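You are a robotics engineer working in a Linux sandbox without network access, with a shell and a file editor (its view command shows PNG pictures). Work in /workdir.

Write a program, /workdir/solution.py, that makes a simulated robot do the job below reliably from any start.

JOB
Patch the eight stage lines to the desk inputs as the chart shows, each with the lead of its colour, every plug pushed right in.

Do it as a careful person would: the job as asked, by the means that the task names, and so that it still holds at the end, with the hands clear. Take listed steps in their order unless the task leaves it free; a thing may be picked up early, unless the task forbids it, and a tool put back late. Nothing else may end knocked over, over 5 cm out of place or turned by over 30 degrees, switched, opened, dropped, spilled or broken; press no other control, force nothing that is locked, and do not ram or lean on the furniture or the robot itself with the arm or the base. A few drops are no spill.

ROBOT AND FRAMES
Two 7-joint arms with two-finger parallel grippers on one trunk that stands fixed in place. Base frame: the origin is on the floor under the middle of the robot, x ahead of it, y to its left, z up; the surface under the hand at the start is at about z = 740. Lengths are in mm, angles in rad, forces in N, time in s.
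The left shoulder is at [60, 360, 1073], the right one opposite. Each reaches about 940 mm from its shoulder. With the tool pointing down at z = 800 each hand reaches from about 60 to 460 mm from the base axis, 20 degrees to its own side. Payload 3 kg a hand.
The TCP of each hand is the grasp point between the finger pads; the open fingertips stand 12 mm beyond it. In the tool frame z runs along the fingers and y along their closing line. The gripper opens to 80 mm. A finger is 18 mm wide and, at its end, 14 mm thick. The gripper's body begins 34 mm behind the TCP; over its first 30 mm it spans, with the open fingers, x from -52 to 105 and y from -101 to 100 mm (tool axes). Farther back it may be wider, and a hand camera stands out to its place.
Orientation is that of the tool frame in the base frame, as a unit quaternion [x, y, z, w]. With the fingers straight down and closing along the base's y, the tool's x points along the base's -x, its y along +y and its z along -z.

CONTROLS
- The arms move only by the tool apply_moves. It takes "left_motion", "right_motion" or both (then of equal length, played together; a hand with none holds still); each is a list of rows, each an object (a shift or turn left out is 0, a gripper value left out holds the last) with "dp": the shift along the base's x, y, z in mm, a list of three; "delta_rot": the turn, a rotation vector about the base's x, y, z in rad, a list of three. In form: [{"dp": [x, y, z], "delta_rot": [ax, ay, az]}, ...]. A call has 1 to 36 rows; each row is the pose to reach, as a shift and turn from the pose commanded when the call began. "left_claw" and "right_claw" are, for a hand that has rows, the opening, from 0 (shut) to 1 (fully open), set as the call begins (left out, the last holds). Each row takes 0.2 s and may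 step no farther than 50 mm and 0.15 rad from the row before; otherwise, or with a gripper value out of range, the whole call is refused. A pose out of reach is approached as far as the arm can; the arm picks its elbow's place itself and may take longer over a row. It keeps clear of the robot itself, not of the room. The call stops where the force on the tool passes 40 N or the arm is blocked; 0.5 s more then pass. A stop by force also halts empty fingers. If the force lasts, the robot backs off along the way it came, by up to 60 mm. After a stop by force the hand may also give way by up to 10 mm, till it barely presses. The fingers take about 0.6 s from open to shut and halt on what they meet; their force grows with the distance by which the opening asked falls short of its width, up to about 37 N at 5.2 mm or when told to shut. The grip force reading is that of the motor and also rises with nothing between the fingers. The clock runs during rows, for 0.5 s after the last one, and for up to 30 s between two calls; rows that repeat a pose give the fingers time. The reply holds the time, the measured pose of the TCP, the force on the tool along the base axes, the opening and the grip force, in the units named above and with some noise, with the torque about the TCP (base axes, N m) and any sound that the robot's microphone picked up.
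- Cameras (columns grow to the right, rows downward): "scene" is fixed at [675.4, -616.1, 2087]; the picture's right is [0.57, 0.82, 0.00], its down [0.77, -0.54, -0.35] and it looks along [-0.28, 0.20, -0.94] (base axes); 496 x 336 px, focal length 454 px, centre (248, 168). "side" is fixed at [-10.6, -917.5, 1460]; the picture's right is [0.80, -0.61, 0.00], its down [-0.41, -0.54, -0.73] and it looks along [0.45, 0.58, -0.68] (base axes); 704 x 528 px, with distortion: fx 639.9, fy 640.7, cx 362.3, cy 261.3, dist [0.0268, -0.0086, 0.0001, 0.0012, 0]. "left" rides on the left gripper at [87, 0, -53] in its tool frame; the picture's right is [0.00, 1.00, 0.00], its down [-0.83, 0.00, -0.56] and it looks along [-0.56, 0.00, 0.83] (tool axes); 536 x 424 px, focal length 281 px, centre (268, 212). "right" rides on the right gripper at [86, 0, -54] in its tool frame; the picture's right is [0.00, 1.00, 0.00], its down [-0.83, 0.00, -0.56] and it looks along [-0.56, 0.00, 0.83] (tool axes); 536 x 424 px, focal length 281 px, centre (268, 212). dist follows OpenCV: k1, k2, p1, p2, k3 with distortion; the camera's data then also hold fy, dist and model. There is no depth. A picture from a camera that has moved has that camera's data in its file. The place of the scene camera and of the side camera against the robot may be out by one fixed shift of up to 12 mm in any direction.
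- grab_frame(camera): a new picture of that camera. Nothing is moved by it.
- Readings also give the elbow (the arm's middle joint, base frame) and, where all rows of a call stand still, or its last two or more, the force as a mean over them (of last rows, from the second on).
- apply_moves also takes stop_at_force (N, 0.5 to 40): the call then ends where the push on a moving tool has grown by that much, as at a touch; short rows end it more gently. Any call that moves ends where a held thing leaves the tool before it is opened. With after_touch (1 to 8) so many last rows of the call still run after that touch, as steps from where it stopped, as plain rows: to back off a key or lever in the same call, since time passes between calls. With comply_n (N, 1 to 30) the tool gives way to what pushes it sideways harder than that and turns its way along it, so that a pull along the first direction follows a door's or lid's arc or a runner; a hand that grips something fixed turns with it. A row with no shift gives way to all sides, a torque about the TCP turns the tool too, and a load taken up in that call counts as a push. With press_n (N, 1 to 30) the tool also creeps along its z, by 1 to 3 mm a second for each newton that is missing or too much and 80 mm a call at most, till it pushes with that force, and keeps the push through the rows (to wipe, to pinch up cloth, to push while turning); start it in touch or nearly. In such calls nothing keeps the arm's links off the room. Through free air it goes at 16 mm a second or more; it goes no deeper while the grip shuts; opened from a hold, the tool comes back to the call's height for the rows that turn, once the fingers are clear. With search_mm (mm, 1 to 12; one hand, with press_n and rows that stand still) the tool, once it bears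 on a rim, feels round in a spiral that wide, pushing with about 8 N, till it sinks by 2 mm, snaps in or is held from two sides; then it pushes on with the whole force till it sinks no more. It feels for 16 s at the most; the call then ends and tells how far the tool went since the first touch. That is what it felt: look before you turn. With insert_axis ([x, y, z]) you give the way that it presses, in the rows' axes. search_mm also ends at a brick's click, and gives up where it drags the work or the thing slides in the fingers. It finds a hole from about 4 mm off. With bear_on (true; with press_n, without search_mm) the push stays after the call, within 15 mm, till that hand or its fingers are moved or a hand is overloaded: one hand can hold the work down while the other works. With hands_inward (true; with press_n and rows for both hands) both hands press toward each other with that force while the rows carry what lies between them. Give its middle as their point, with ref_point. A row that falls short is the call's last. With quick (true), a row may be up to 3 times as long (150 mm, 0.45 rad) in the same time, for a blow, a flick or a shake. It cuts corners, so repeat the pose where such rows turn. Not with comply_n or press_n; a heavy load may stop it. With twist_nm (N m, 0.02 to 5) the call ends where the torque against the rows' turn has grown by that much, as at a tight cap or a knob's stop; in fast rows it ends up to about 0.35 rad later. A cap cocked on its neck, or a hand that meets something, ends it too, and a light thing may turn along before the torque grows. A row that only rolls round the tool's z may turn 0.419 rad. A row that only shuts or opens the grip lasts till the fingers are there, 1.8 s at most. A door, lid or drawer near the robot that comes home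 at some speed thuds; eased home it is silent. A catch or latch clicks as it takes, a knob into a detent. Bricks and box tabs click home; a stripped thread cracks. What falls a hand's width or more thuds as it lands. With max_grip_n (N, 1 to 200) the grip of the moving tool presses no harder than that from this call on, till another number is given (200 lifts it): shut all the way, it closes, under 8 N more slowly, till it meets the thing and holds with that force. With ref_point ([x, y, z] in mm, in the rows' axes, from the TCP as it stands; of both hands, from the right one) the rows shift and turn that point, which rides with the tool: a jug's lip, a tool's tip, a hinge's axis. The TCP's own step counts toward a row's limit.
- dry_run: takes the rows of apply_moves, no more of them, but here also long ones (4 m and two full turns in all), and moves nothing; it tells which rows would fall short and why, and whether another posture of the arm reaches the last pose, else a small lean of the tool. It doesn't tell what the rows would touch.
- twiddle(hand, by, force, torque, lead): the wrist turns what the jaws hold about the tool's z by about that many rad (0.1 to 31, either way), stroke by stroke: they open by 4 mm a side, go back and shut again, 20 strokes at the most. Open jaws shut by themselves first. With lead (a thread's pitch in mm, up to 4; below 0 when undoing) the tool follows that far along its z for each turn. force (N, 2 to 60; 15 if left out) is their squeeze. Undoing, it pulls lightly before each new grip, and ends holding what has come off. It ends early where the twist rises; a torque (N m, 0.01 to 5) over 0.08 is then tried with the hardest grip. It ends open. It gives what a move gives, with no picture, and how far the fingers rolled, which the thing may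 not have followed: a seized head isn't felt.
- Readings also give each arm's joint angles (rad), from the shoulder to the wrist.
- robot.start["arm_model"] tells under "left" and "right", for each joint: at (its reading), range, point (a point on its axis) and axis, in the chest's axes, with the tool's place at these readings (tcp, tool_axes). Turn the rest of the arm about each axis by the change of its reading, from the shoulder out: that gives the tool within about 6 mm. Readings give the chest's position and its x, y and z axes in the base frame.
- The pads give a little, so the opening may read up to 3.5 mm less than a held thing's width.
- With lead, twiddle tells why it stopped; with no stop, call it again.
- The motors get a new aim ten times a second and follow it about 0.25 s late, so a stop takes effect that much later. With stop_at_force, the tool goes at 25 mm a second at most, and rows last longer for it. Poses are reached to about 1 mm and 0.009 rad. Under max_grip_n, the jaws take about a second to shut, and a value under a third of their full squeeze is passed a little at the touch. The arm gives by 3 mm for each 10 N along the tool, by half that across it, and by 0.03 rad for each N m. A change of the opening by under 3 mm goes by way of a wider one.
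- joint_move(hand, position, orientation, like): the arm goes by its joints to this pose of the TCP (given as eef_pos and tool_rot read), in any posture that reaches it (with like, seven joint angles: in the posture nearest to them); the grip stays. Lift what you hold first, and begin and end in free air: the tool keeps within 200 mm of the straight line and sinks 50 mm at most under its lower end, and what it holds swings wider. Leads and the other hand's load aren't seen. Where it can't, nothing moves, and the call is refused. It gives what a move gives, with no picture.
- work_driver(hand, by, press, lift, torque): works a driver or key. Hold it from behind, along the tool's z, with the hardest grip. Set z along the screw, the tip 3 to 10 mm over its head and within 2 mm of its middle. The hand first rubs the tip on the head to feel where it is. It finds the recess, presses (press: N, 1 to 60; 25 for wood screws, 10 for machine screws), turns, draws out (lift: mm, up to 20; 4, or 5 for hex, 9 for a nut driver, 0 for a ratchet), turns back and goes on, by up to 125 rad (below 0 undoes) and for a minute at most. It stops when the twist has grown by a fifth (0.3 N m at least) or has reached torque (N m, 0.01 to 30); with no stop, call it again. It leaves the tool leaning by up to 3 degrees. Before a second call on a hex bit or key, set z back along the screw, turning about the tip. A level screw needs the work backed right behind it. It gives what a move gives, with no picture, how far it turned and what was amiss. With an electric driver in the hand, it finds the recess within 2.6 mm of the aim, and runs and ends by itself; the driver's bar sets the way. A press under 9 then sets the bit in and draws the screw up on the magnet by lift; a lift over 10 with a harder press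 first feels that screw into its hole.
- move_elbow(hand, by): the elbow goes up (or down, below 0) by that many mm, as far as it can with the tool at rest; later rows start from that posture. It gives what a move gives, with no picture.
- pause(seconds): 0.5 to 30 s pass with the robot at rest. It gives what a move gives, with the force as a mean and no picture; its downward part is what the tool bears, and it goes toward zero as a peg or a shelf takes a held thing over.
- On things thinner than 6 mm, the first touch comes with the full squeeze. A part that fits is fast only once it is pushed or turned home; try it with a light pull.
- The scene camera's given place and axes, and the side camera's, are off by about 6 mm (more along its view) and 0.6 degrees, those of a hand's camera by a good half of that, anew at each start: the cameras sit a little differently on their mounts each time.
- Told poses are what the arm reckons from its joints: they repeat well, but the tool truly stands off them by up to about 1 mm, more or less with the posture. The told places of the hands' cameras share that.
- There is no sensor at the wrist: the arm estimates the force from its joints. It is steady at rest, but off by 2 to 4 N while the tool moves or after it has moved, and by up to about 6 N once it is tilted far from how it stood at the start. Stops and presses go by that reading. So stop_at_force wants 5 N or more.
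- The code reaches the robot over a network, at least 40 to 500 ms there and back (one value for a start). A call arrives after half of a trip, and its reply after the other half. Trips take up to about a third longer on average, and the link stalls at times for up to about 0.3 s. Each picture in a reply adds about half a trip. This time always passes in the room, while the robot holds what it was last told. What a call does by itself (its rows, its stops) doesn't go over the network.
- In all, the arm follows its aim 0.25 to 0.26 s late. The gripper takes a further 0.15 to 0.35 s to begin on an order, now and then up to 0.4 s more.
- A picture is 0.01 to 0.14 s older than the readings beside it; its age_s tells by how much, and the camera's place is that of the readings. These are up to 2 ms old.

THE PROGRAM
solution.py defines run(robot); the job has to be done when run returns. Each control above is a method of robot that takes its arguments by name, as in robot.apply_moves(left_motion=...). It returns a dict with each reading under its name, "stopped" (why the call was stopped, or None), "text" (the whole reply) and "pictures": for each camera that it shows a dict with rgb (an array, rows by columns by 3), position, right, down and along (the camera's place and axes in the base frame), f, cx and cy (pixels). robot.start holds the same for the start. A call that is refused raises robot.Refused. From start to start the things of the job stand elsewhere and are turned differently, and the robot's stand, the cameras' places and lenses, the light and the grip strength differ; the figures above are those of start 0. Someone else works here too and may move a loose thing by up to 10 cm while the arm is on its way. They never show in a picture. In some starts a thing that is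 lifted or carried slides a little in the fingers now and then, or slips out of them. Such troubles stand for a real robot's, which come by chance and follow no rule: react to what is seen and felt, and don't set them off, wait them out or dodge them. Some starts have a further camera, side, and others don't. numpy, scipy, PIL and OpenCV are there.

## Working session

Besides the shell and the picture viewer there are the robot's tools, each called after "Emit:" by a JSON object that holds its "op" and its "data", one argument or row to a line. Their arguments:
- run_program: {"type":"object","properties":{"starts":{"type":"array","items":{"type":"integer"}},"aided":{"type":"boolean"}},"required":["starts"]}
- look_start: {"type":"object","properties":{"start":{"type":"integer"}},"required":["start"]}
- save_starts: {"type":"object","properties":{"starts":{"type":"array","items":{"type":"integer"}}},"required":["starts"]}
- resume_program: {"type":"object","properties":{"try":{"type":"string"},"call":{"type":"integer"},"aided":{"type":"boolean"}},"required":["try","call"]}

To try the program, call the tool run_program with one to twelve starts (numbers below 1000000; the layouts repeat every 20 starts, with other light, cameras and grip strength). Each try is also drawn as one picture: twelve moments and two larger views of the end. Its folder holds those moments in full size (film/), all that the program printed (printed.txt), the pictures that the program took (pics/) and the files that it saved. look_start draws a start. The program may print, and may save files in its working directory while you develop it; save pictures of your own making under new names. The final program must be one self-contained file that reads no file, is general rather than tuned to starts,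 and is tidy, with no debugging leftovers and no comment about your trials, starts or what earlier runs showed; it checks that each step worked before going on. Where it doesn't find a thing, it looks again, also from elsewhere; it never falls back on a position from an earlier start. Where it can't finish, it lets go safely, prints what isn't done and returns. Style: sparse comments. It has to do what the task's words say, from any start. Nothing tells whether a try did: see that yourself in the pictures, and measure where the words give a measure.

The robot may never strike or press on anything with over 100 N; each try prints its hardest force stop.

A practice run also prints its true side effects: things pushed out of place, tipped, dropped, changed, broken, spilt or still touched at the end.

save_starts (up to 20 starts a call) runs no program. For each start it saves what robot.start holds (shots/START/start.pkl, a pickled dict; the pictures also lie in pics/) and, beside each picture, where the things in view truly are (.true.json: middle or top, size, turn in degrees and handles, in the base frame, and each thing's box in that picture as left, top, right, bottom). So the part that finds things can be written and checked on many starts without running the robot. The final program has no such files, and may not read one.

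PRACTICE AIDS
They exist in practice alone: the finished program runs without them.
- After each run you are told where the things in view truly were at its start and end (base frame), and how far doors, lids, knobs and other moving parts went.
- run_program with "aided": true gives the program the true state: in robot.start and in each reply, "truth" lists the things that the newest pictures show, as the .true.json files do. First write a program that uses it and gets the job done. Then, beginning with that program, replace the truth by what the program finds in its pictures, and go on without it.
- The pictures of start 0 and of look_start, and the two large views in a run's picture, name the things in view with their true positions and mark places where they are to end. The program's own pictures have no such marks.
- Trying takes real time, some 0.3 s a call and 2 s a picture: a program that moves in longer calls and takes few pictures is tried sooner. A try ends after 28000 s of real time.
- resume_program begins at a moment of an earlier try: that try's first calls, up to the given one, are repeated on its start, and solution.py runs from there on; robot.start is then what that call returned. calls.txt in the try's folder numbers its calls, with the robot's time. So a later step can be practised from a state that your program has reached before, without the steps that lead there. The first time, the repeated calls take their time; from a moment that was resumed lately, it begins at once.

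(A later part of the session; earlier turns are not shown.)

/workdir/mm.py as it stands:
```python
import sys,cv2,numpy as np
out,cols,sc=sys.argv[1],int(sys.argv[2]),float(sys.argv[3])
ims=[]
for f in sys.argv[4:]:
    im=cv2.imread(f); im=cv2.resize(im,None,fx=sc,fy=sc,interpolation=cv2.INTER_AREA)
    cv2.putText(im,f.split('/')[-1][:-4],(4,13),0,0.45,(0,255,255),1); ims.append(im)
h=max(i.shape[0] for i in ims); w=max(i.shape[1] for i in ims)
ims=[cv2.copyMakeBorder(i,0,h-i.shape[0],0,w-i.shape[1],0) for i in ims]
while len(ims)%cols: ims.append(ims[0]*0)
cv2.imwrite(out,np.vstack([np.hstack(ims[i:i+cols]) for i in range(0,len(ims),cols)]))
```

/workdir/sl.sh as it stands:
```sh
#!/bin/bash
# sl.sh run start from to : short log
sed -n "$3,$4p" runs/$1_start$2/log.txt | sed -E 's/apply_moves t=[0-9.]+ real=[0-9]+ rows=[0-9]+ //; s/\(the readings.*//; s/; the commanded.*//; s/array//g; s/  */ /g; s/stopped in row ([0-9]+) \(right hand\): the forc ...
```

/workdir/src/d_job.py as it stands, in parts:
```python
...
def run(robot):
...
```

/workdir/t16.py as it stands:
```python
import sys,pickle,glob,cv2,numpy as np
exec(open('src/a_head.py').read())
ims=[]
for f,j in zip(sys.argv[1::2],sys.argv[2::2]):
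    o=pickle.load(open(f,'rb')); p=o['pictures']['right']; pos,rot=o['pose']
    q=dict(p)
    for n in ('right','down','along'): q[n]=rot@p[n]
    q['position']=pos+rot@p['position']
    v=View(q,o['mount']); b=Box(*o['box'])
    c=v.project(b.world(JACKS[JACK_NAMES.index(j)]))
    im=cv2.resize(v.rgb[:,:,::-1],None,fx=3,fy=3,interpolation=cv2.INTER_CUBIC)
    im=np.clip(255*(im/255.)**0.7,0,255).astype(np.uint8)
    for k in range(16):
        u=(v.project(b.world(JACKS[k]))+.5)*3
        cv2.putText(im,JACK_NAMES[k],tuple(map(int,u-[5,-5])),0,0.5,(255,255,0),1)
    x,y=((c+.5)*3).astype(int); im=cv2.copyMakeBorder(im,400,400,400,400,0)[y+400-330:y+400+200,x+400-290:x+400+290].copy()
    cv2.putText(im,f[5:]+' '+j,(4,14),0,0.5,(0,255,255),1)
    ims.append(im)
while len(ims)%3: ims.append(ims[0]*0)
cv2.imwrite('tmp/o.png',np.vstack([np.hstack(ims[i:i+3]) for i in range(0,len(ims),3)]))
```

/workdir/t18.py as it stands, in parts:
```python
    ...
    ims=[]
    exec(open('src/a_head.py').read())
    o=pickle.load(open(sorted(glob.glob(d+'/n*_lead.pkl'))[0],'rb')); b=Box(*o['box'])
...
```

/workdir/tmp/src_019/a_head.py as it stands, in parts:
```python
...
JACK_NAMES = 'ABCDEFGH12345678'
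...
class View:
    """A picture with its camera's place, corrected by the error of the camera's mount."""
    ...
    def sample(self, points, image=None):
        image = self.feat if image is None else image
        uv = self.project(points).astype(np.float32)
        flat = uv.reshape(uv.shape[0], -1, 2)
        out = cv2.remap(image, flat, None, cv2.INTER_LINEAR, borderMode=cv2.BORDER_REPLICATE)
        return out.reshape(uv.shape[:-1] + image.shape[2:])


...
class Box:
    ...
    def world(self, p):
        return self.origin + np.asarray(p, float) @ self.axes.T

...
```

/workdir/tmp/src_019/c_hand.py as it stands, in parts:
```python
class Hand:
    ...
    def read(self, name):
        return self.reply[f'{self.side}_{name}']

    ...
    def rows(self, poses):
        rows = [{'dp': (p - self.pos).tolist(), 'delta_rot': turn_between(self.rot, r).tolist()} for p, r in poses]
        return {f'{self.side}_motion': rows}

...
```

View /workdir/runs/020_start41/film.png

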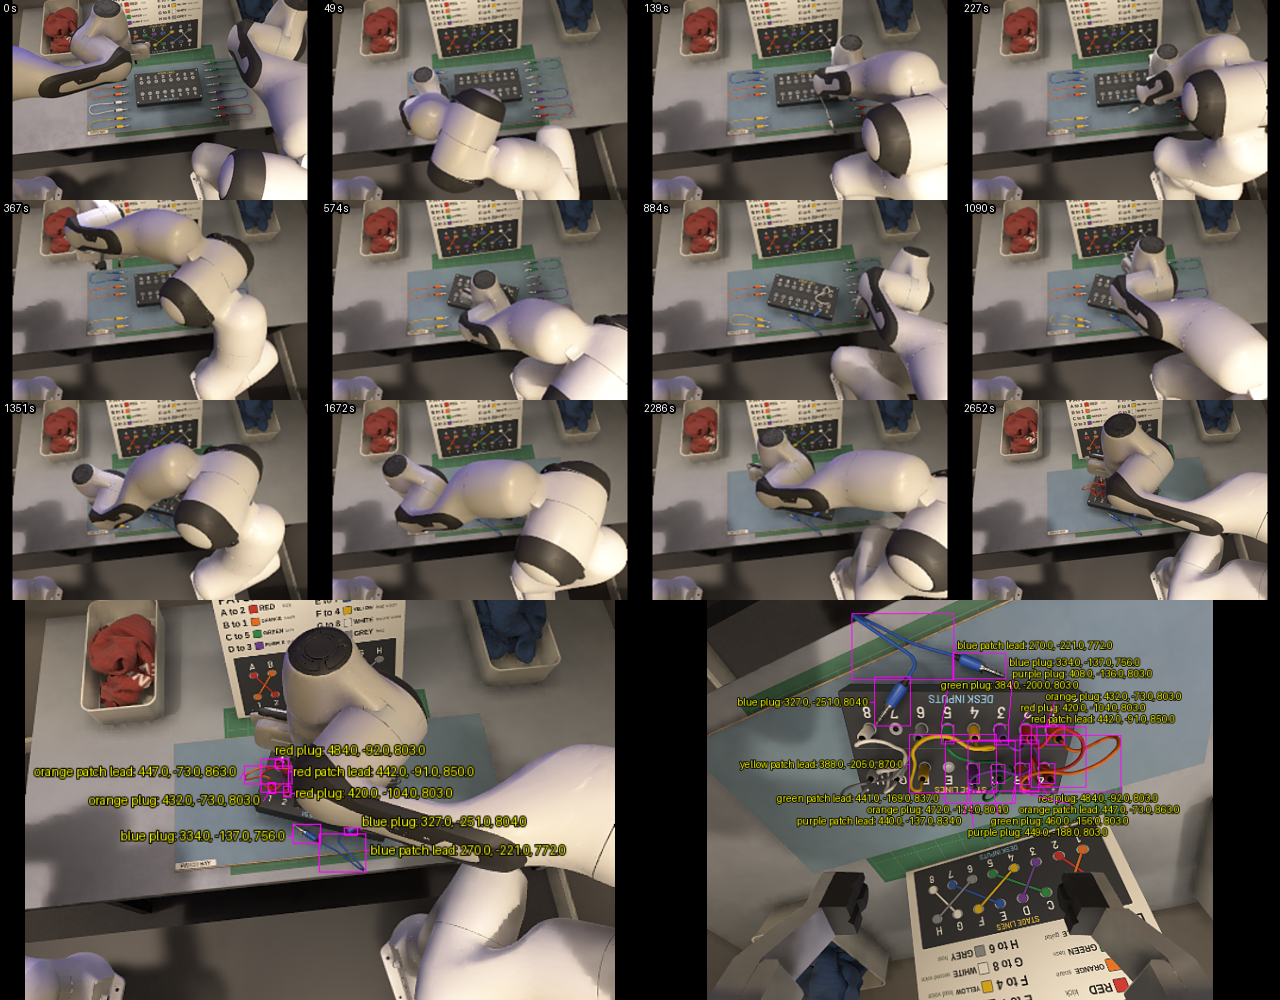

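```bash
cd /workdir; W=190 ./sl.sh 020 41 11 135 | grep -vE ' dry | box '
```

```text
===== white
 #18 p=[-19.6 234.5 170.2] F=[-0.4, 0.4, -1.7] w=79.9
n001_lead [('white', ([-78., 235., -41.]), 'hd', -91, 'sl', 2, 0.63), ('white', ([-40., 235., -41.]), 'hd', -89, 'sl', 2, 0.61)]
 #20 p=[-40.1 241. 170.9] F=[1.5, -0.8, -1.2] w=42.0
 #21 p=[-39.8 240.8 79.4] F=[1.1, 0.7, -0.9] w=42.0
n002_side []
 #23 p=[-39.2 240.4 79.9] F=[1.6, -0.9, -2.4] w=42.0
n003_pick [('white', ([-40., 235., -41.]), 'hd', -90, 'sl', 0, 0.63)]
grip 0.6 [-39.6 241.1 -35.7] [-90. 0.2 0. 0. 1.2 26. ] 2
 #26 p=[-39.7 240.7 -35.5] F=[0.9, 0.2, -0.8] w=25.9
 #27 p=[-39.8 240.6 -35.5] F=[1.8, -0.1, -0.9] w=13.2
 #28 p=[-40. 240.7 360.5] F=[1.6, 0.0, -2.3] w=13.2
 #29 p=[-120.2 139.7 359.8] F=[1.2, 0.2, -1.2] w=13.2
hanging
 #30 p=[-120.7 -63.4 95.6] F=[1.6, 0.4, -1.6] w=13.2
laid
 #31 p=[-130.6 -79.1 24.6] F=[-0.6, 2.2, -0.9] w=13.2
at wall
 #32 p=[-79.8 -78.7 47. ] F=[-0.1, -2.5, -1.9] w=13.2
upright
 #33 p=[-85.1 -78.7 46.9] F=[0.9, 0.5, 0.3] w=13.0
 #35 p=[-28. -118.6 80.1] F=[-1.0, -0.2, -2.8] w=13.0
 #36 p=[-27.9 -118.7 84.6] F=[1.9, 0.6, -2.3] w=13.0
n004_held [('white', '', 'hd', 0, 'sl', -89, 0.56)] [2.2 -0.1 61. ] -1.0
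 #38 p=[-27.5 -120.7 68.4] F=[0.8, 1.0, -0.2] w=13.0
 #39 p=[-28. -120.7 49.7] F=[-1.3, 0.0, -0.2] w=13.0
entered 11.3
 #40 p=[-27.4 -121. 29.8] F=[-3.5, -0.4, 19.1] w=13.0 heard: snap
pushed True [0.5 -0.3 31.2] [-3.5, -0.4, 19.1]
in 8 True
 #41 p=[-27.3 -121. 29.8] F=[1.0, -0.7, 0.2] w=19.9
 #42 p=[-31.9 -109.4 74.6] F=[-0.6, 1.5, -2.5] w=19.9
 #43 p=[-31.7 -109.4 170.7] F=[-0.3, -1.6, -0.3] w=19.9
 #44 p=[-70.2 -100.1 280.2] F=[-0.2, -1.0, 0.7] w=19.9
 #45 joint_move t=99.3 real=170 rows=0 p=[-70.6 -100. 279.6] F=[1.9, 0.3, -2.1] w=19.9
 #46 p=[-90.3 -9.1 170.1] F=[0.9, 1.6, -1.7] w=79.7
n005_partner [('white', ([-175., -80., -26.]), 'hd', -153, 'sl', 23, 0.61)]
 #48 p=[-168.7 -75.7 170.1] F=[0.3, 2.6, -1.6] w=41.8
 #49 p=[-168.2 -76.1 96.5] F=[-0.1, 2.3, -1.0] w=41.8
n006_side []
 #51 p=[-167.9 -76.5 96.1] F=[-1.0, 2.2, -2.7] w=41.8
n007_pick [('white', ([-177., -83., -40.]), 'hd', -156, 'sl', 15, 0.6)]
no grip Grip(cost=np.float64(13.961757428351994), pos=([289.6, -299.2, 765.6]), rot=([[0.8, 0.6, -0.1],
 [0.6, -0.8, -0.2],
 [-0.2, 0.1, -1. ]]), yaw=np.float64(218.71292181295632), tilt=np.float64(-11.38107890781372), roll=8, skew=15, back=np.float64(3.317409955148527), opening=46)
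n008_TROUBLE [] the plug lies where the hand cannot grip it
 #54 p=[-168. -76. 96.3] F=[0.6, 3.1, -1.3] w=25.7
 #55 p=[-168.8 -75.5 170.2] F=[0.3, 0.4, -2.5] w=25.7
PULL 8
 #56 p=[-26.8 -119.1 170.2] F=[1.9, -0.9, -1.1] w=25.7
 #57 p=[-27.5 -118.9 80.8] F=[1.7, 1.7, -0.2] w=25.7
 #58 p=[-28.1 -118.7 30.8] F=[2.1, -1.0, -1.8] w=25.7
 #59 p=[-28.1 -118.7 30.9] F=[1.8, -1.6, -2.1] w=13.2
 #60 p=[-27.1 -118.7 83.1] F=[-0.1, -0.3, -1.0] w=13.2 heard: pop
 #61 p=[-124.5 -119.4 259.9] F=[1.7, 0.5, -2.0] w=13.2
 #62 p=[-124.5 -119.1 361. ] F=[0.4, -1.1, -2.4] w=13.2
 #63 p=[-144.6 140.4 359.9] F=[3.7, -0.6, -0.6] w=13.0
hanging
 #64 p=[-144.7 -63.9 95.4] F=[1.3, 0.2, -1.6] w=13.0
laid
 #66 p=[-27.4 -118.5 80.6] F=[1.4, 0.1, -1.0] w=13.0
 #67 p=[-27.1 -118.5 84. ] F=[0.6, -0.4, 0.4] w=13.0
n009_held [('white', '', 'hd', -180, 'sl', -89, 0.52)] [0.2 -0. 59.3] 0.6
 #69 p=[-27.4 -120. 67. ] F=[0.7, 0.2, -2.5] w=13.0
 #70 p=[-26.6 -120.1 59.7] F=[1.3, -0.3, -1.6] w=13.0 stop1 F
entered -0.3
 #71 p=[-27.9 -119.8 76.2] F=[0.1, 0.8, -2.5] w=13.0
n010_held [('white', '', 'hd', 0, 'sl', -89, 0.51)] [0.8 -1. 59.8] -0.6
 #73 p=[-27.6 -119.7 66.8] F=[0.3, -0.6, -1.8] w=13.0
 #74 p=[-27.8 -118.6 48.9] F=[-0.6, 0.7, 0.5] w=13.0
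entered 10.9
 #75 p=[-27.8 -119.1 28.7] F=[-4.3, 0.1, 22.9] w=13.0 heard: snap
pushed True [0.7 -0.6 31.1] [-4.3, 0.1, 22.9]
in 8 True
 #76 p=[-27.8 -119. 28.6] F=[1.8, -0.3, 1.2] w=19.9
 #77 p=[-31.4 -108.1 73.8] F=[1.3, -0.9, -1.0] w=19.9
 #78 p=[-31.8 -108.1 141.6] F=[3.1, -0.6, -3.4] w=19.9 stop3 F
n011_snag [] [-31.8 -108.1 141.6]
 #80 p=[-30.7 -108. 116.4] F=[0.7, 1.3, -1.3] w=19.9
 #81 p=[-30.8 -107.9 169.8] F=[1.1, -0.8, 0.6] w=19.9
 #82 p=[-112.6 -118.5 169.6] F=[1.7, 0.9, -2.3] w=79.9
n012_inspect []
 stands 8 0.4 1.5
 #84 p=[-89.9 -9.4 170.3] F=[-1.4, -0.4, -0.7] w=79.9
n013_partner [('white', ([-101., -24., -39.]), 'hd', 112, 'sl', 6, 0.63)]
 #86 p=[-99.6 -28.8 170.2] F=[1.4, -0.7, -0.2] w=42.0
 #87 p=[-100. -28.7 83.8] F=[0.5, -0.6, -0.5] w=42.0
n014_side []
 #89 p=[-99.7 -28.5 84. ] F=[-0.1, -0.3, -1.2] w=42.0
n015_pick [('white', ([-101., -24., -41.]), 'hd', 112, 'sl', 0, 0.63)]
no grip Grip(cost=np.float64(19.34556875001005), pos=([360.5, -250.3, 764.7]), rot=([[0.4, -0.9, 0.1],
 [-0.9, -0.4, 0. ],
 [0. , -0.1, -1. ]]), yaw=np.float64(111.84777309100278), tilt=np.float64(0.13163219927847553), roll=-8, skew=0, back=np.float64(4.94734008965478), opening=26)
n016_TROUBLE [] the plug lies where the hand cannot grip it
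 #92 p=[-99.6 -28.6 84. ] F=[0.7, -1.2, -0.8] w=25.9
 #93 p=[-100.2 -28.4 170.2] F=[0.2, -0.6, -1.2] w=25.9
PULL 8
 #94 p=[-27.5 -118.2 169.8] F=[0.8, -3.1, -1.7] w=25.9
 #95 p=[-27.6 -119.3 80.2] F=[0.5, 1.2, -2.7] w=25.9
 #96 p=[-27.4 -119.4 30.3] F=[2.2, -0.3, -2.6] w=25.9
 #97 p=[-27.9 -119.2 30.3] F=[0.7, -0.3, -1.8] w=13.2
 #98 p=[-27.9 -118.8 82.8] F=[0.9, -1.1, -2.9] w=13.2 heard: pop
 #99 p=[-124.2 -118.4 259.5] F=[1.4, -0.1, -2.3] w=13.2
 #100 p=[-125.3 -118.8 359.5] F=[-0.8, -1.2, -3.1] w=13.2
 #101 p=[-144.5 139.9 359.4] F=[2.1, -1.4, -2.2] w=13.2
hanging
 #102 p=[-144.9 -63.3 94.4] F=[1.2, -0.5, -2.7] w=13.2
laid
 #104 p=[-27.8 -119.2 80. ] F=[0.0, -0.2, -2.9] w=13.2
 #105 p=[-27.9 -119.3 83.8] F=[1.6, 1.2, -2.1] w=13.2
n017_held [('white', '', 'hd', 0, 'sl', -87, 0.43)] [4.2 -0.1 59.8] -3.3
 #107 p=[-28. -120.5 67.2] F=[1.8, -3.0, -0.4] w=13.2
 #108 p=[-27.8 -119.8 59.8] F=[-0.5, -0.6, -0.3] w=13.2 stop1 F
entered 0.2
 #109 p=[-27.8 -119.7 76.3] F=[0.0, 0.4, -2.9] w=13.2
n018_held [('white', '', 'hd', 0, 'sl', -86, 0.48)] [4.6 -0.7 59.5] -3.7
```

```bash
cd /workdir; cat bpos.py; python3 bpos.py 020; python3 mm.py tmp/o.png 4 0.85 runs/020_start41/n00[4-7]*.jpg runs/020_start41/n01[1345]*.jpg runs/020_start41/n02[89]*.jpg runs/020_start41/n03[02]*.jpg
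```

```text
import re,sys,glob
for f in sorted(glob.glob(f'runs/{sys.argv[1]}_*/log.txt')):
    out=[];st=None
    for l in open(f):
        if l.startswith('in ') and l[3].isdigit(): st=int(l[3])
        m=re.match(r"n\d+_partner \[\('(\w+)', array\(\[(.*?)\]\), 'hd', (\S+), 'sl', (\S+), (\S+?)\)",l)
        if m and st:
            p=[float(x) for x in m[2].split(',')]
            out.append(f"{st}:({p[0]:.0f},{p[1]-(4.5-st)*34:+.0f} h{m[3]} s{m[4]})"); st=None
    print(f[5:-8],' '.join(out))
020_start41 8:(-175,+39 h-153 s23) 8:(-101,+95 h112 s6) 8:(-146,+112 h120 s3) 7:(-104,+156 h100 s23) 6:(-128,+141 h76 s6) 5:(-117,+168 h93 s23) 3:(-122,+162 h132 s3) 2:(-208,+94 h122 s21) 1:(-106,+136 h133 s1) 4:(-111,+164 h99 s7)
020_start42 8:(-102,+181 h103 s20) 8:(-116,+100 h120 s2) 7:(-114,+158 h100 s3) 4:(-122,+157 h122 s22) 6:(-125,+173 h124 s5) 5:(-120,+154 h124 s22) 3:(-133,+156 h117 s2) 2:(-128,+146 h110 s3) 1:(-123,+167 h113 s2)
020_start45 8:(-109,+172 h112 s23) 7:(-117,+158 h109 s0) 4:(-121,+159 h121 s21) 6:(118,+2 h-69 s-3) 5:(-117,+150 h122 s24) 3:(-129,+139 h108 s3) 2:(-99,+176 h137 s5) 1:(-134,+153 h120 s1)
020_start46 8:(-109,+176 h113 s22) 7:(-110,+153 h107 s0) 4:(-129,+163 h121 s20) 6:(-176,+103 h173 s6) 5:(-114,+153 h123 s22) 3:(-115,+145 h98 s2) 2:(-131,+166 h115 s2) 1:(-178,+118 h125 s23)
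```

View /workdir/tmp/o.png

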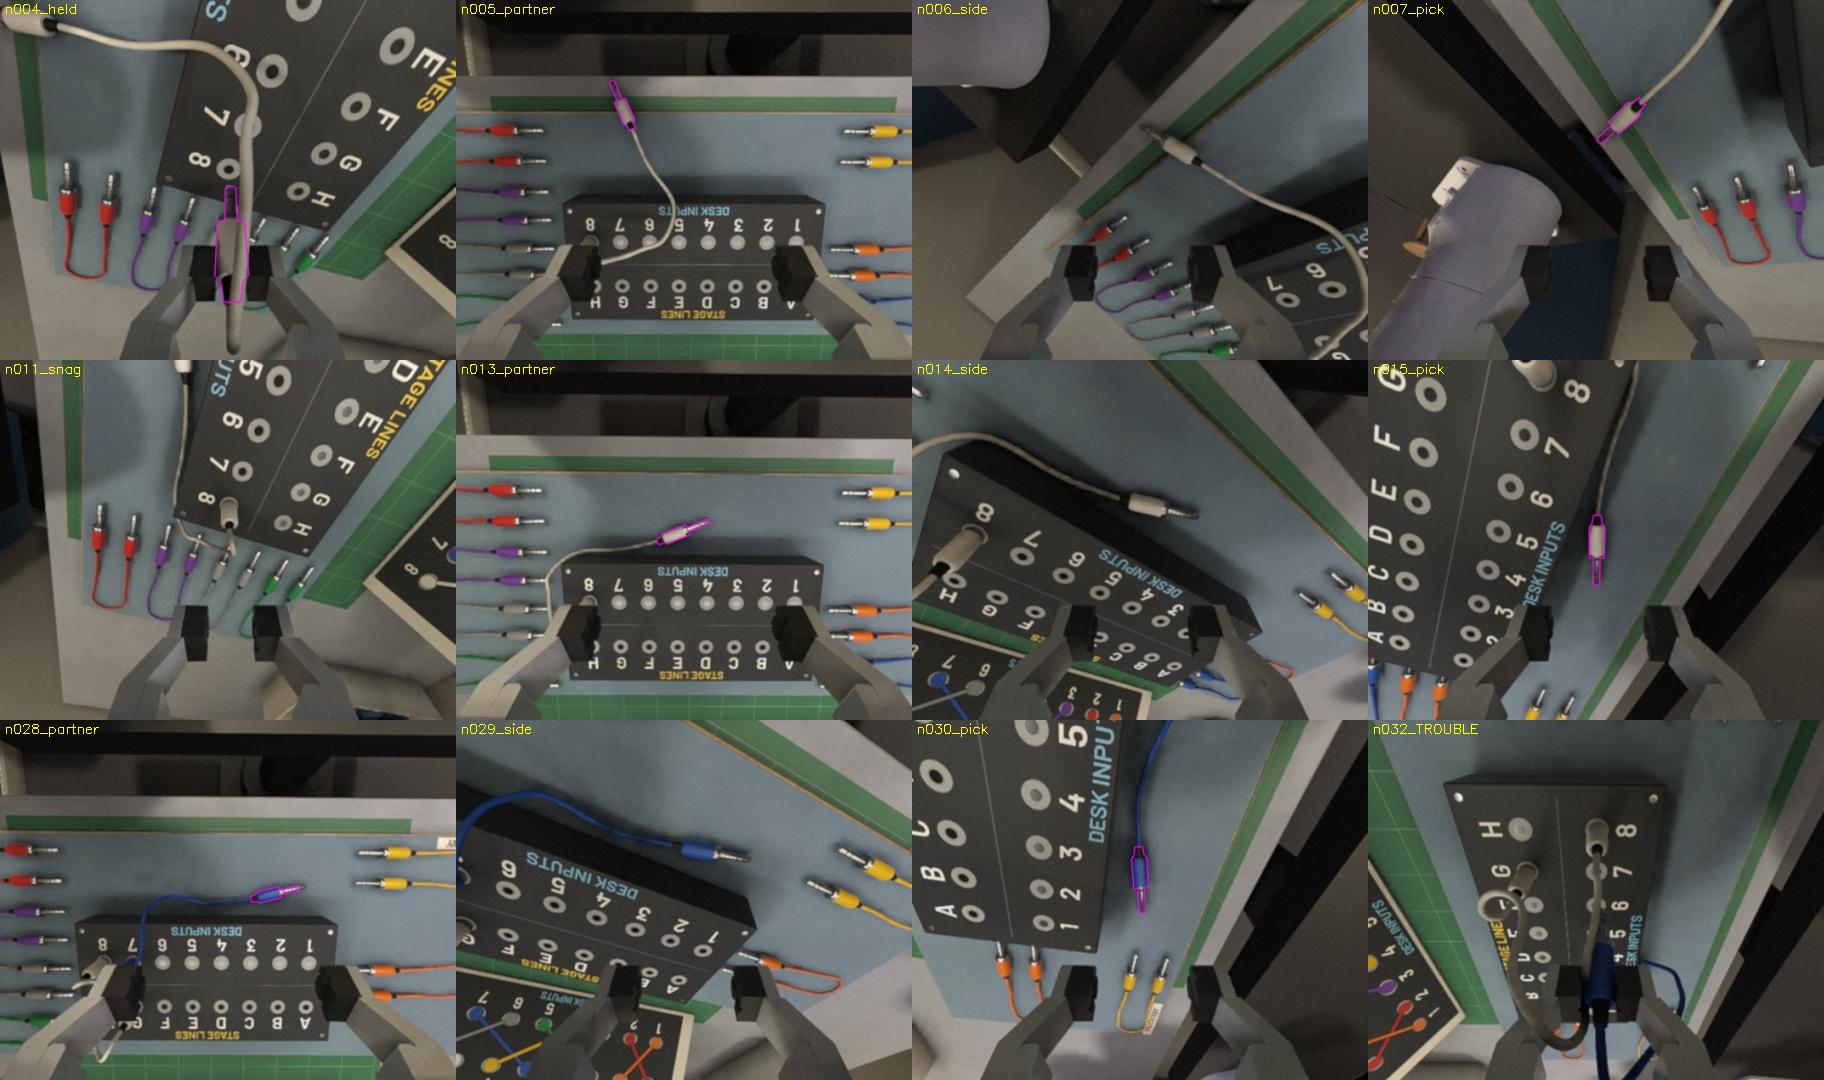

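```bash
cd /workdir; for r in 016 017 018 019; do python3 bpos.py $r; done; grep -n 'TRAIL_X,' tmp/src_017/d_job.py | head -1; for s in 45 46 42; do grep -B8 -m1 'pushed False' runs/020_start$s/log.txt | grep held | cut -c1-10; done
```

```text
016_start0 8:(-180,+90 h120 s22) 8:(-119,+178 h104 s20) 7:(-174,+29 h143 s23) 7:(-136,+86 h118 s-7) 4:(-180,+98 h117 s24) 6:(105,-9 h-71 s25) 5:(-186,+77 h126 s21) 3:(-137,+150 h100 s25) 2:(-179,+119 h119 s25) 1:(-141,+144 h105 s9)
016_start13 8:(-167,+43 h136 s43) 7:(-177,+122 h120 s21) 4:(-127,+169 h118 s11) 6:(-182,+83 h121 s11) 5:(-178,+75 h119 s14) 3:(-191,+122 h122 s5) 2:(-181,+118 h118 s9) 1:(-178,+122 h118 s27)
016_start16 8:(-179,+62 h122 s16) 7:(-185,+51 h136 s42) 4:(-138,+162 h104 s9) 6:(121,-25 h-99 s-10) 5:(-187,+82 h114 s7) 3:(-123,+157 h97 s6) 2:(-177,+130 h120 s22) 1:(-177,+108 h119 s22)
016_start3 8:(-154,+146 h100 s4) 7:(-177,+100 h120 s25) 4:(-169,+9 h152 s46) 6:(98,-199 h-124 s-6) 5:(-189,+28 h144 s25) 3:(-116,+87 h109 s1) 2:(-176,+119 h99 s37) 1:(-226,+41 h-71 s50)
017_start0 8:(-109,+174 h118 s14) 7:(-111,+135 h101 s25) 4:(-115,+164 h119 s22)
017_start13 8:(-158,+91 h-178 s7) 7:(-132,+138 h107 s2) 4:(-122,+159 h122 s22)
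017_start16 8:(-122,+167 h117 s25) 7:(-122,+141 h100 s23) 4:(-125,+153 h122 s22)
017_start3 8:(-141,+152 h100 s1) 7:(-115,+134 h91 s2) 4:(-118,+174 h105 s9)
018_start20 8:(-93,+185 h98 s5) 8:(-83,+81 h100 s3) 8:(-119,+135 h91 s23) 7:(-101,+173 h119 s24) 7:(-87,+69 h83 s47) 7:(-120,+117 h99 s26) 4:(-111,+162 h114 s24) 6:(120,+50 h-98 s-1) 5:(-113,+181 h113 s7) 3:(-129,+156 h114 s2) 2:(-101,+186 h131 s23) 1:(-117,+131 h98 s25)
018_start22 8:(-97,+175 h91 s24) 8:(-90,+95 h98 s23) 8:(-123,+148 h91 s24) 7:(-97,+155 h94 s22) 7:(-81,+68 h91 s2) 7:(-122,+109 h97 s2) 4:(-117,+168 h119 s7) 6:(-132,+178 h103 s6) 5:(-130,+163 h113 s23) 5:(-94,+130 h177 s26) 3:(-117,+156 h99 s22) 2:(-124,+150 h108 s23) 1:(-124,+140 h104 s23)
018_start24 8:(-97,+183 h96 s24) 8:(-83,+94 h98 s4) 8:(-122,+144 h91 s5) 7:(-98,+161 h115 s26) 7:(-88,+64 h81 s46) 7:(-122,+111 h105 s2) 4:(-120,+165 h114 s24) 6:(-134,+174 h107 s22) 5:(-121,+167 h118 s23) 3:(-129,+158 h108 s22) 3:(-46,+126 h160 s0) 2:(-123,+168 h106 s24) 1:(-123,+143 h107 s4)
018_start27 8:(-99,+183 h101 s22) 8:(-88,+78 h103 s3) 8:(-124,+144 h91 s24) 7:(-113,+136 h98 s24) 4:(-116,+170 h116 s23) 6:(-121,+178 h120 s23) 5:(-121,+170 h113 s24) 3:(-115,+140 h89 s24) 2:(-99,+172 h135 s7) 1:(-130,+121 h178 s7)
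019_start20 
019_start22 
019_start24 
019_start27 
7:TRAIL_X, WALL_AHEAD, LAY_YAW = -125.0, 40, 0
n044_held 
n040_held 
n046_held 
```

```bash
cd /workdir; ls runs/016_start*/n*_held.pkl >/dev/null; for s in 0 13 16 3; do grep -B14 -m1 '^in 5' runs/016_start$s/log.txt | grep held | tail -1 | cut -c1-10; done; python3 t16.py runs/020_start45/n044_held.pkl 5 runs/020_start46/n040_held.pkl 5 runs/020_start42/n046_held.pkl 5 runs/020_start45/n055_held.pkl 5 runs/020_start45/n061_held.pkl 5  runs/020_start45/n106_held.pkl 5
```

```text
n096_held 
n049_held 
n064_held 
```

View /workdir/tmp/o.png

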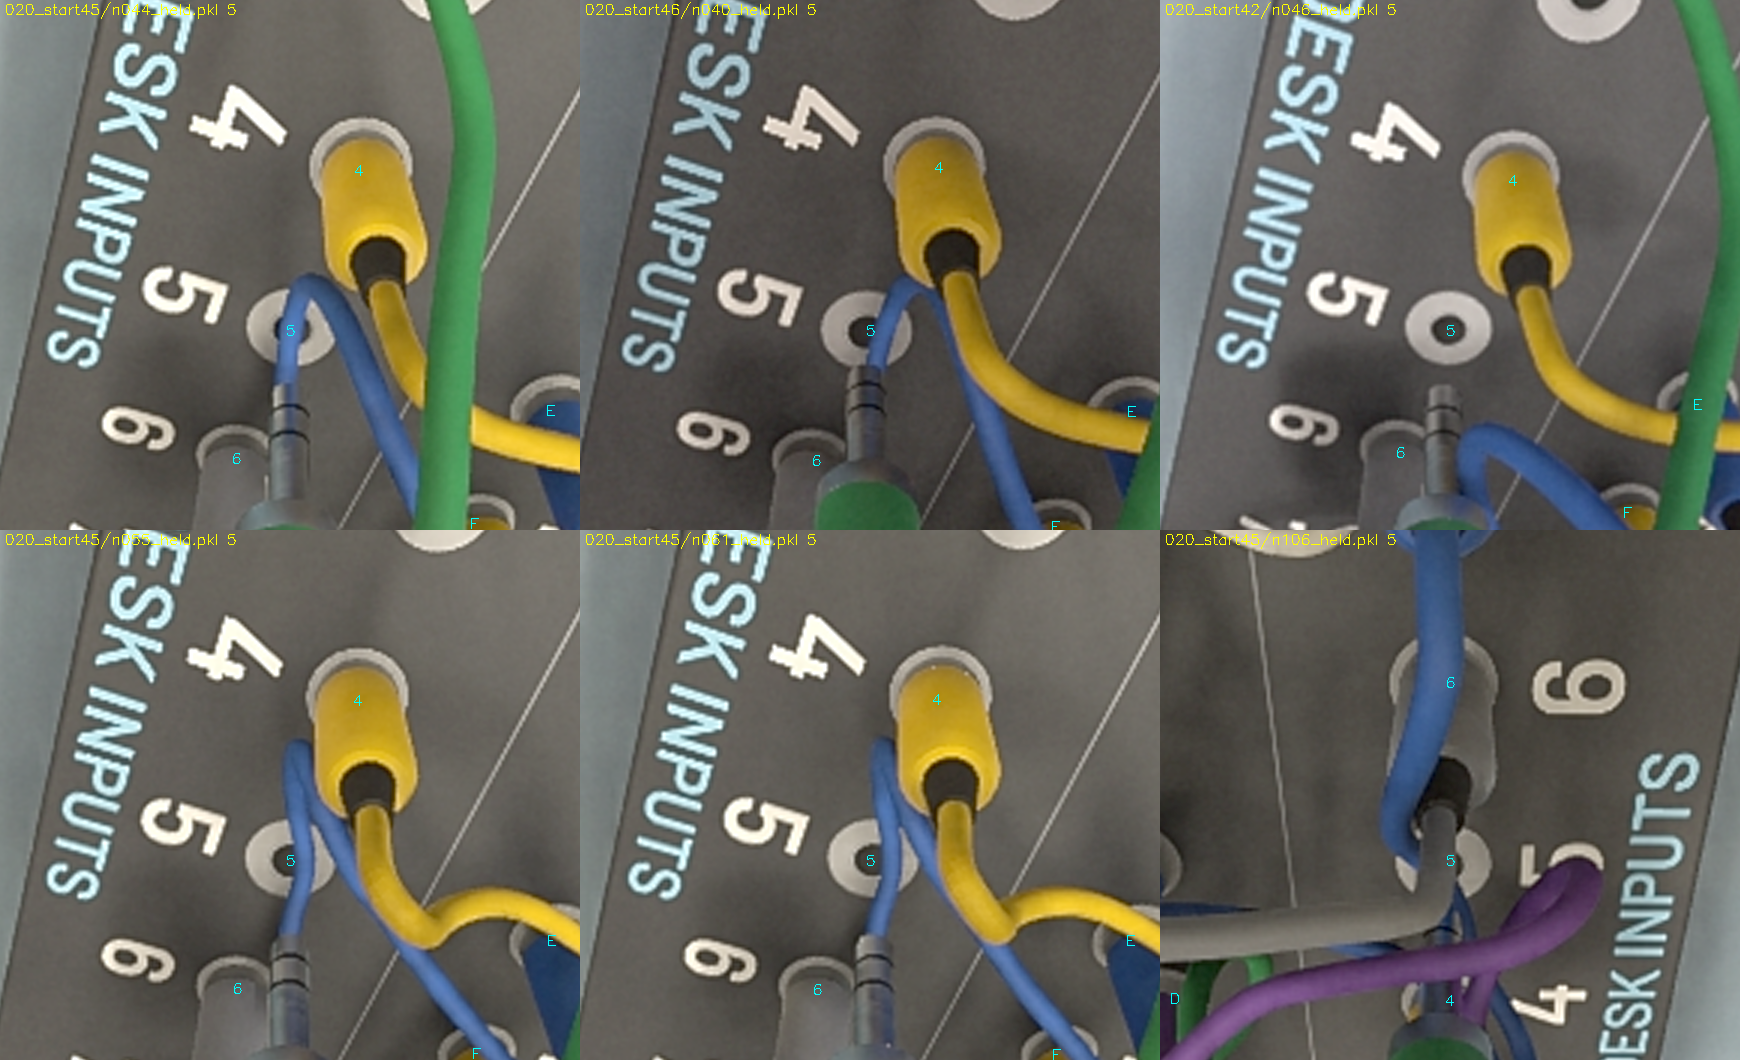

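```bash
cd /workdir; cat > t20.py <<'E'
import sys,pickle,glob,cv2,numpy as np
exec(open('src/a_head.py').read())
# t20.py first last run... : rectified views of the box in partner / lead / end pictures
a,b=int(sys.argv[1]),int(sys.argv[2]); rows=[]
for d in sys.argv[3:]:
    ims=[]; last=None
    for f in sorted(glob.glob(f'runs/{d}/n*_partner.pkl')+glob.glob(f'runs/{d}/n*_end.pkl')):
        o=pickle.load(open(f,'rb')); n=len(o['seated'])
        if n==last: continue
        last=n
        if not a<=n<=b: continue
        v=View(o['pictures']['right'],o['mount']); bx=Box(*o['box'])
        x,y=np.mgrid[130:-130:-0.8,170:-190:-0.8]
        im=v.sample(bx.world(np.stack([x,y,0*x+30],-1)),v.rgb)[:,:,::-1]
        im=np.clip(255*(im/255.)**0.75,0,255).astype(np.uint8).copy()
        cv2.putText(im,d+' '+''.join(JACK_NAMES[j] for j in o['seated']),(4,14),0,0.5,(0,255,255),1); ims.append(im)
    rows.append(ims)
n=max(map(len,rows))
cv2.imwrite('tmp/o.png',np.vstack([np.hstack(r+[r[0]*0]*(n-len(r))) for r in rows]))
E
python3 t20.py 5 11 020_start45 020_start46 020_start42 016_start13 016_start16
```

```text
(no output)
```

View /workdir/tmp/o.png

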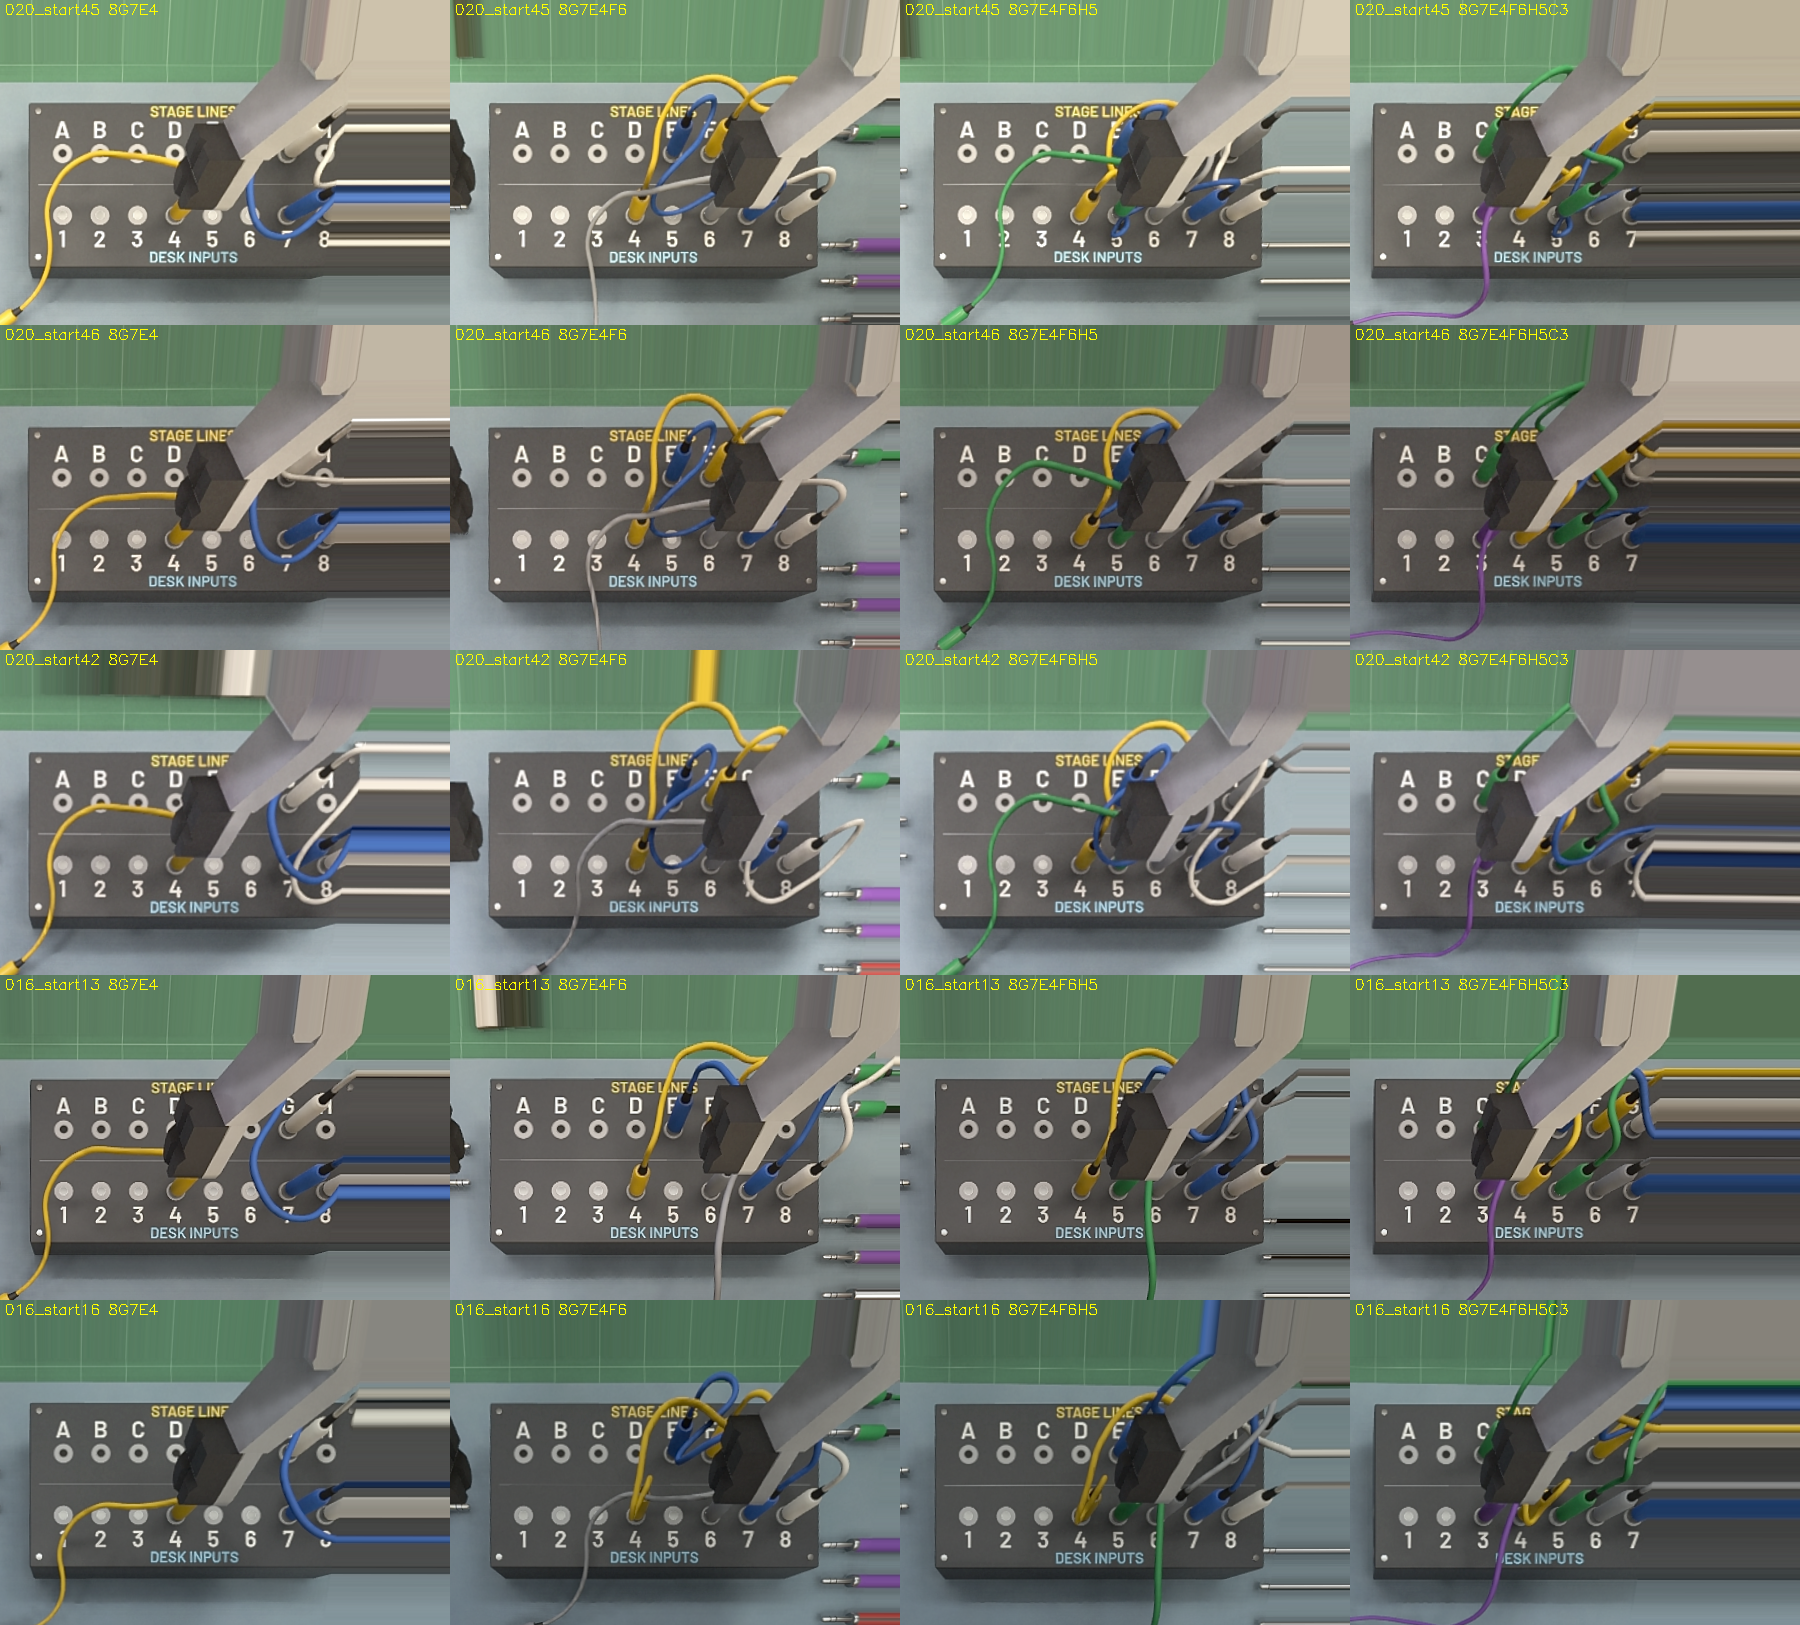

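```bash
cd /workdir; for d in 016_start13 016_start16 017_start0 017_start3 017_start13 017_start16 020_start46; do echo $d; grep -B1 -E '^(hanging|at wall)' runs/$d/log.txt | grep '#' | head -4 | sed -E 's/.*p=/p=/; s/F=.*q=/q=/' ; done; python3 t20.py 1 7 017_start3 017_start0 017_start13 017_start16 016_start3
```

```text
016_start13
p=[-124.5  139.3  358.9] q=[2.5, 0.7, -2.2, 2.2, 0.6, 1.4, 0.1]
p=[-125.2  139.4  360.3] q=[2.5, 0.7, -2.2, 2.2, 0.5, 1.4, 0.1]
p=[-124.   347.   359.4] q=[2.2, 0.4, -1.6, 1.8, 0.4, 1.4, 0.6]
p=[-125.   279.   360.5] q=[-0.6, -0.4, 1.2, 2.0, 0.3, 1.3, 0.5]
016_start16
p=[-124.8  139.5  360. ] q=[2.5, 1.0, -2.4, 2.4, 0.6, 1.6, -0.2]
p=[-125.7  140.1  359.8] q=[0.6, -0.7, -0.2, 2.5, -0.1, 1.3, 0.5]
p=[-125.3  346.5  360.3] q=[-0.2, -0.5, 0.9, 2.1, 0.4, 1.3, 0.5]
p=[-125.9  279.   360.4] q=[-1.0, -1.4, 0.9, 2.2, 1.0, 2.0, -0.2]
017_start0
p=[-90.1 139.7 359.9] q=[0.0, -0.7, 0.4, 2.4, 0.3, 1.4, 0.3]
p=[-130.9  -78.6   24.7] q=[-0.3, 0.2, 0.2, 2.6, -0.1, 1.0, -0.0]
p=[-130.8  -79.6   24.9] q=[-0.2, 0.2, 0.1, 2.6, -0.1, 1.0, -0.0]
p=[-90.2 139.9 360.3] q=[2.5, 1.1, -2.3, 2.4, 0.7, 1.6, -0.1]
017_start3
p=[-90.3 140.3 359.8] q=[2.6, 0.8, -2.1, 2.2, 0.7, 1.5, 0.3]
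p=[-130.9  -33.3   25.5] q=[1.6, 0.6, -1.2, 2.5, 0.8, 1.3, -0.2]
p=[-130.4  -34.6   24.5] q=[0.2, 0.2, 0.2, 2.6, 0.2, 1.0, 0.2]
p=[-89.8 139.8 359.2] q=[2.6, 0.8, -2.1, 2.2, 0.7, 1.5, 0.2]
017_start13
p=[-124.9  140.4  360. ] q=[2.5, 0.7, -2.2, 2.2, 0.6, 1.4, 0.1]
p=[-130.7  -34.1   24.8] q=[1.1, 0.6, -0.9, 2.3, 0.5, 1.3, -0.3]
p=[-130.7  -33.1   25.6] q=[0.1, 0.4, -0.0, 2.3, 0.1, 1.2, 0.0]
p=[-125.1  140.4  360.6] q=[2.5, 0.7, -2.2, 2.2, 0.5, 1.4, 0.1]
017_start16
p=[-115.   139.9  359.9] q=[2.4, 1.0, -2.4, 2.4, 0.6, 1.6, 0.8]
p=[-130.9  -79.1   25.1] q=[2.0, -0.5, -2.2, 2.4, -0.5, 1.2, 0.2]
p=[-130.8  -79.2   24.9] q=[-0.0, 0.3, -0.2, 2.5, -0.1, 1.1, -0.1]
p=[-115.1  140.4  359.2] q=[0.4, -0.6, 0.0, 2.4, 0.0, 1.3, 1.4]
020_start46
p=[-120.5  140.   359.9] q=[2.5, 0.9, -2.3, 2.3, 0.7, 1.6, 1.1]
p=[-130.6  -78.7   25. ] q=[2.1, -0.5, -2.2, 2.5, -0.4, 1.2, 0.4]
p=[-131.1  -78.2   25.4] q=[2.1, -0.5, -2.1, 2.5, -0.4, 1.2, 0.4]
p=[-119.6  140.1  359.6] q=[2.5, 0.9, -2.3, 2.3, 0.7, 1.6, 1.0]
```

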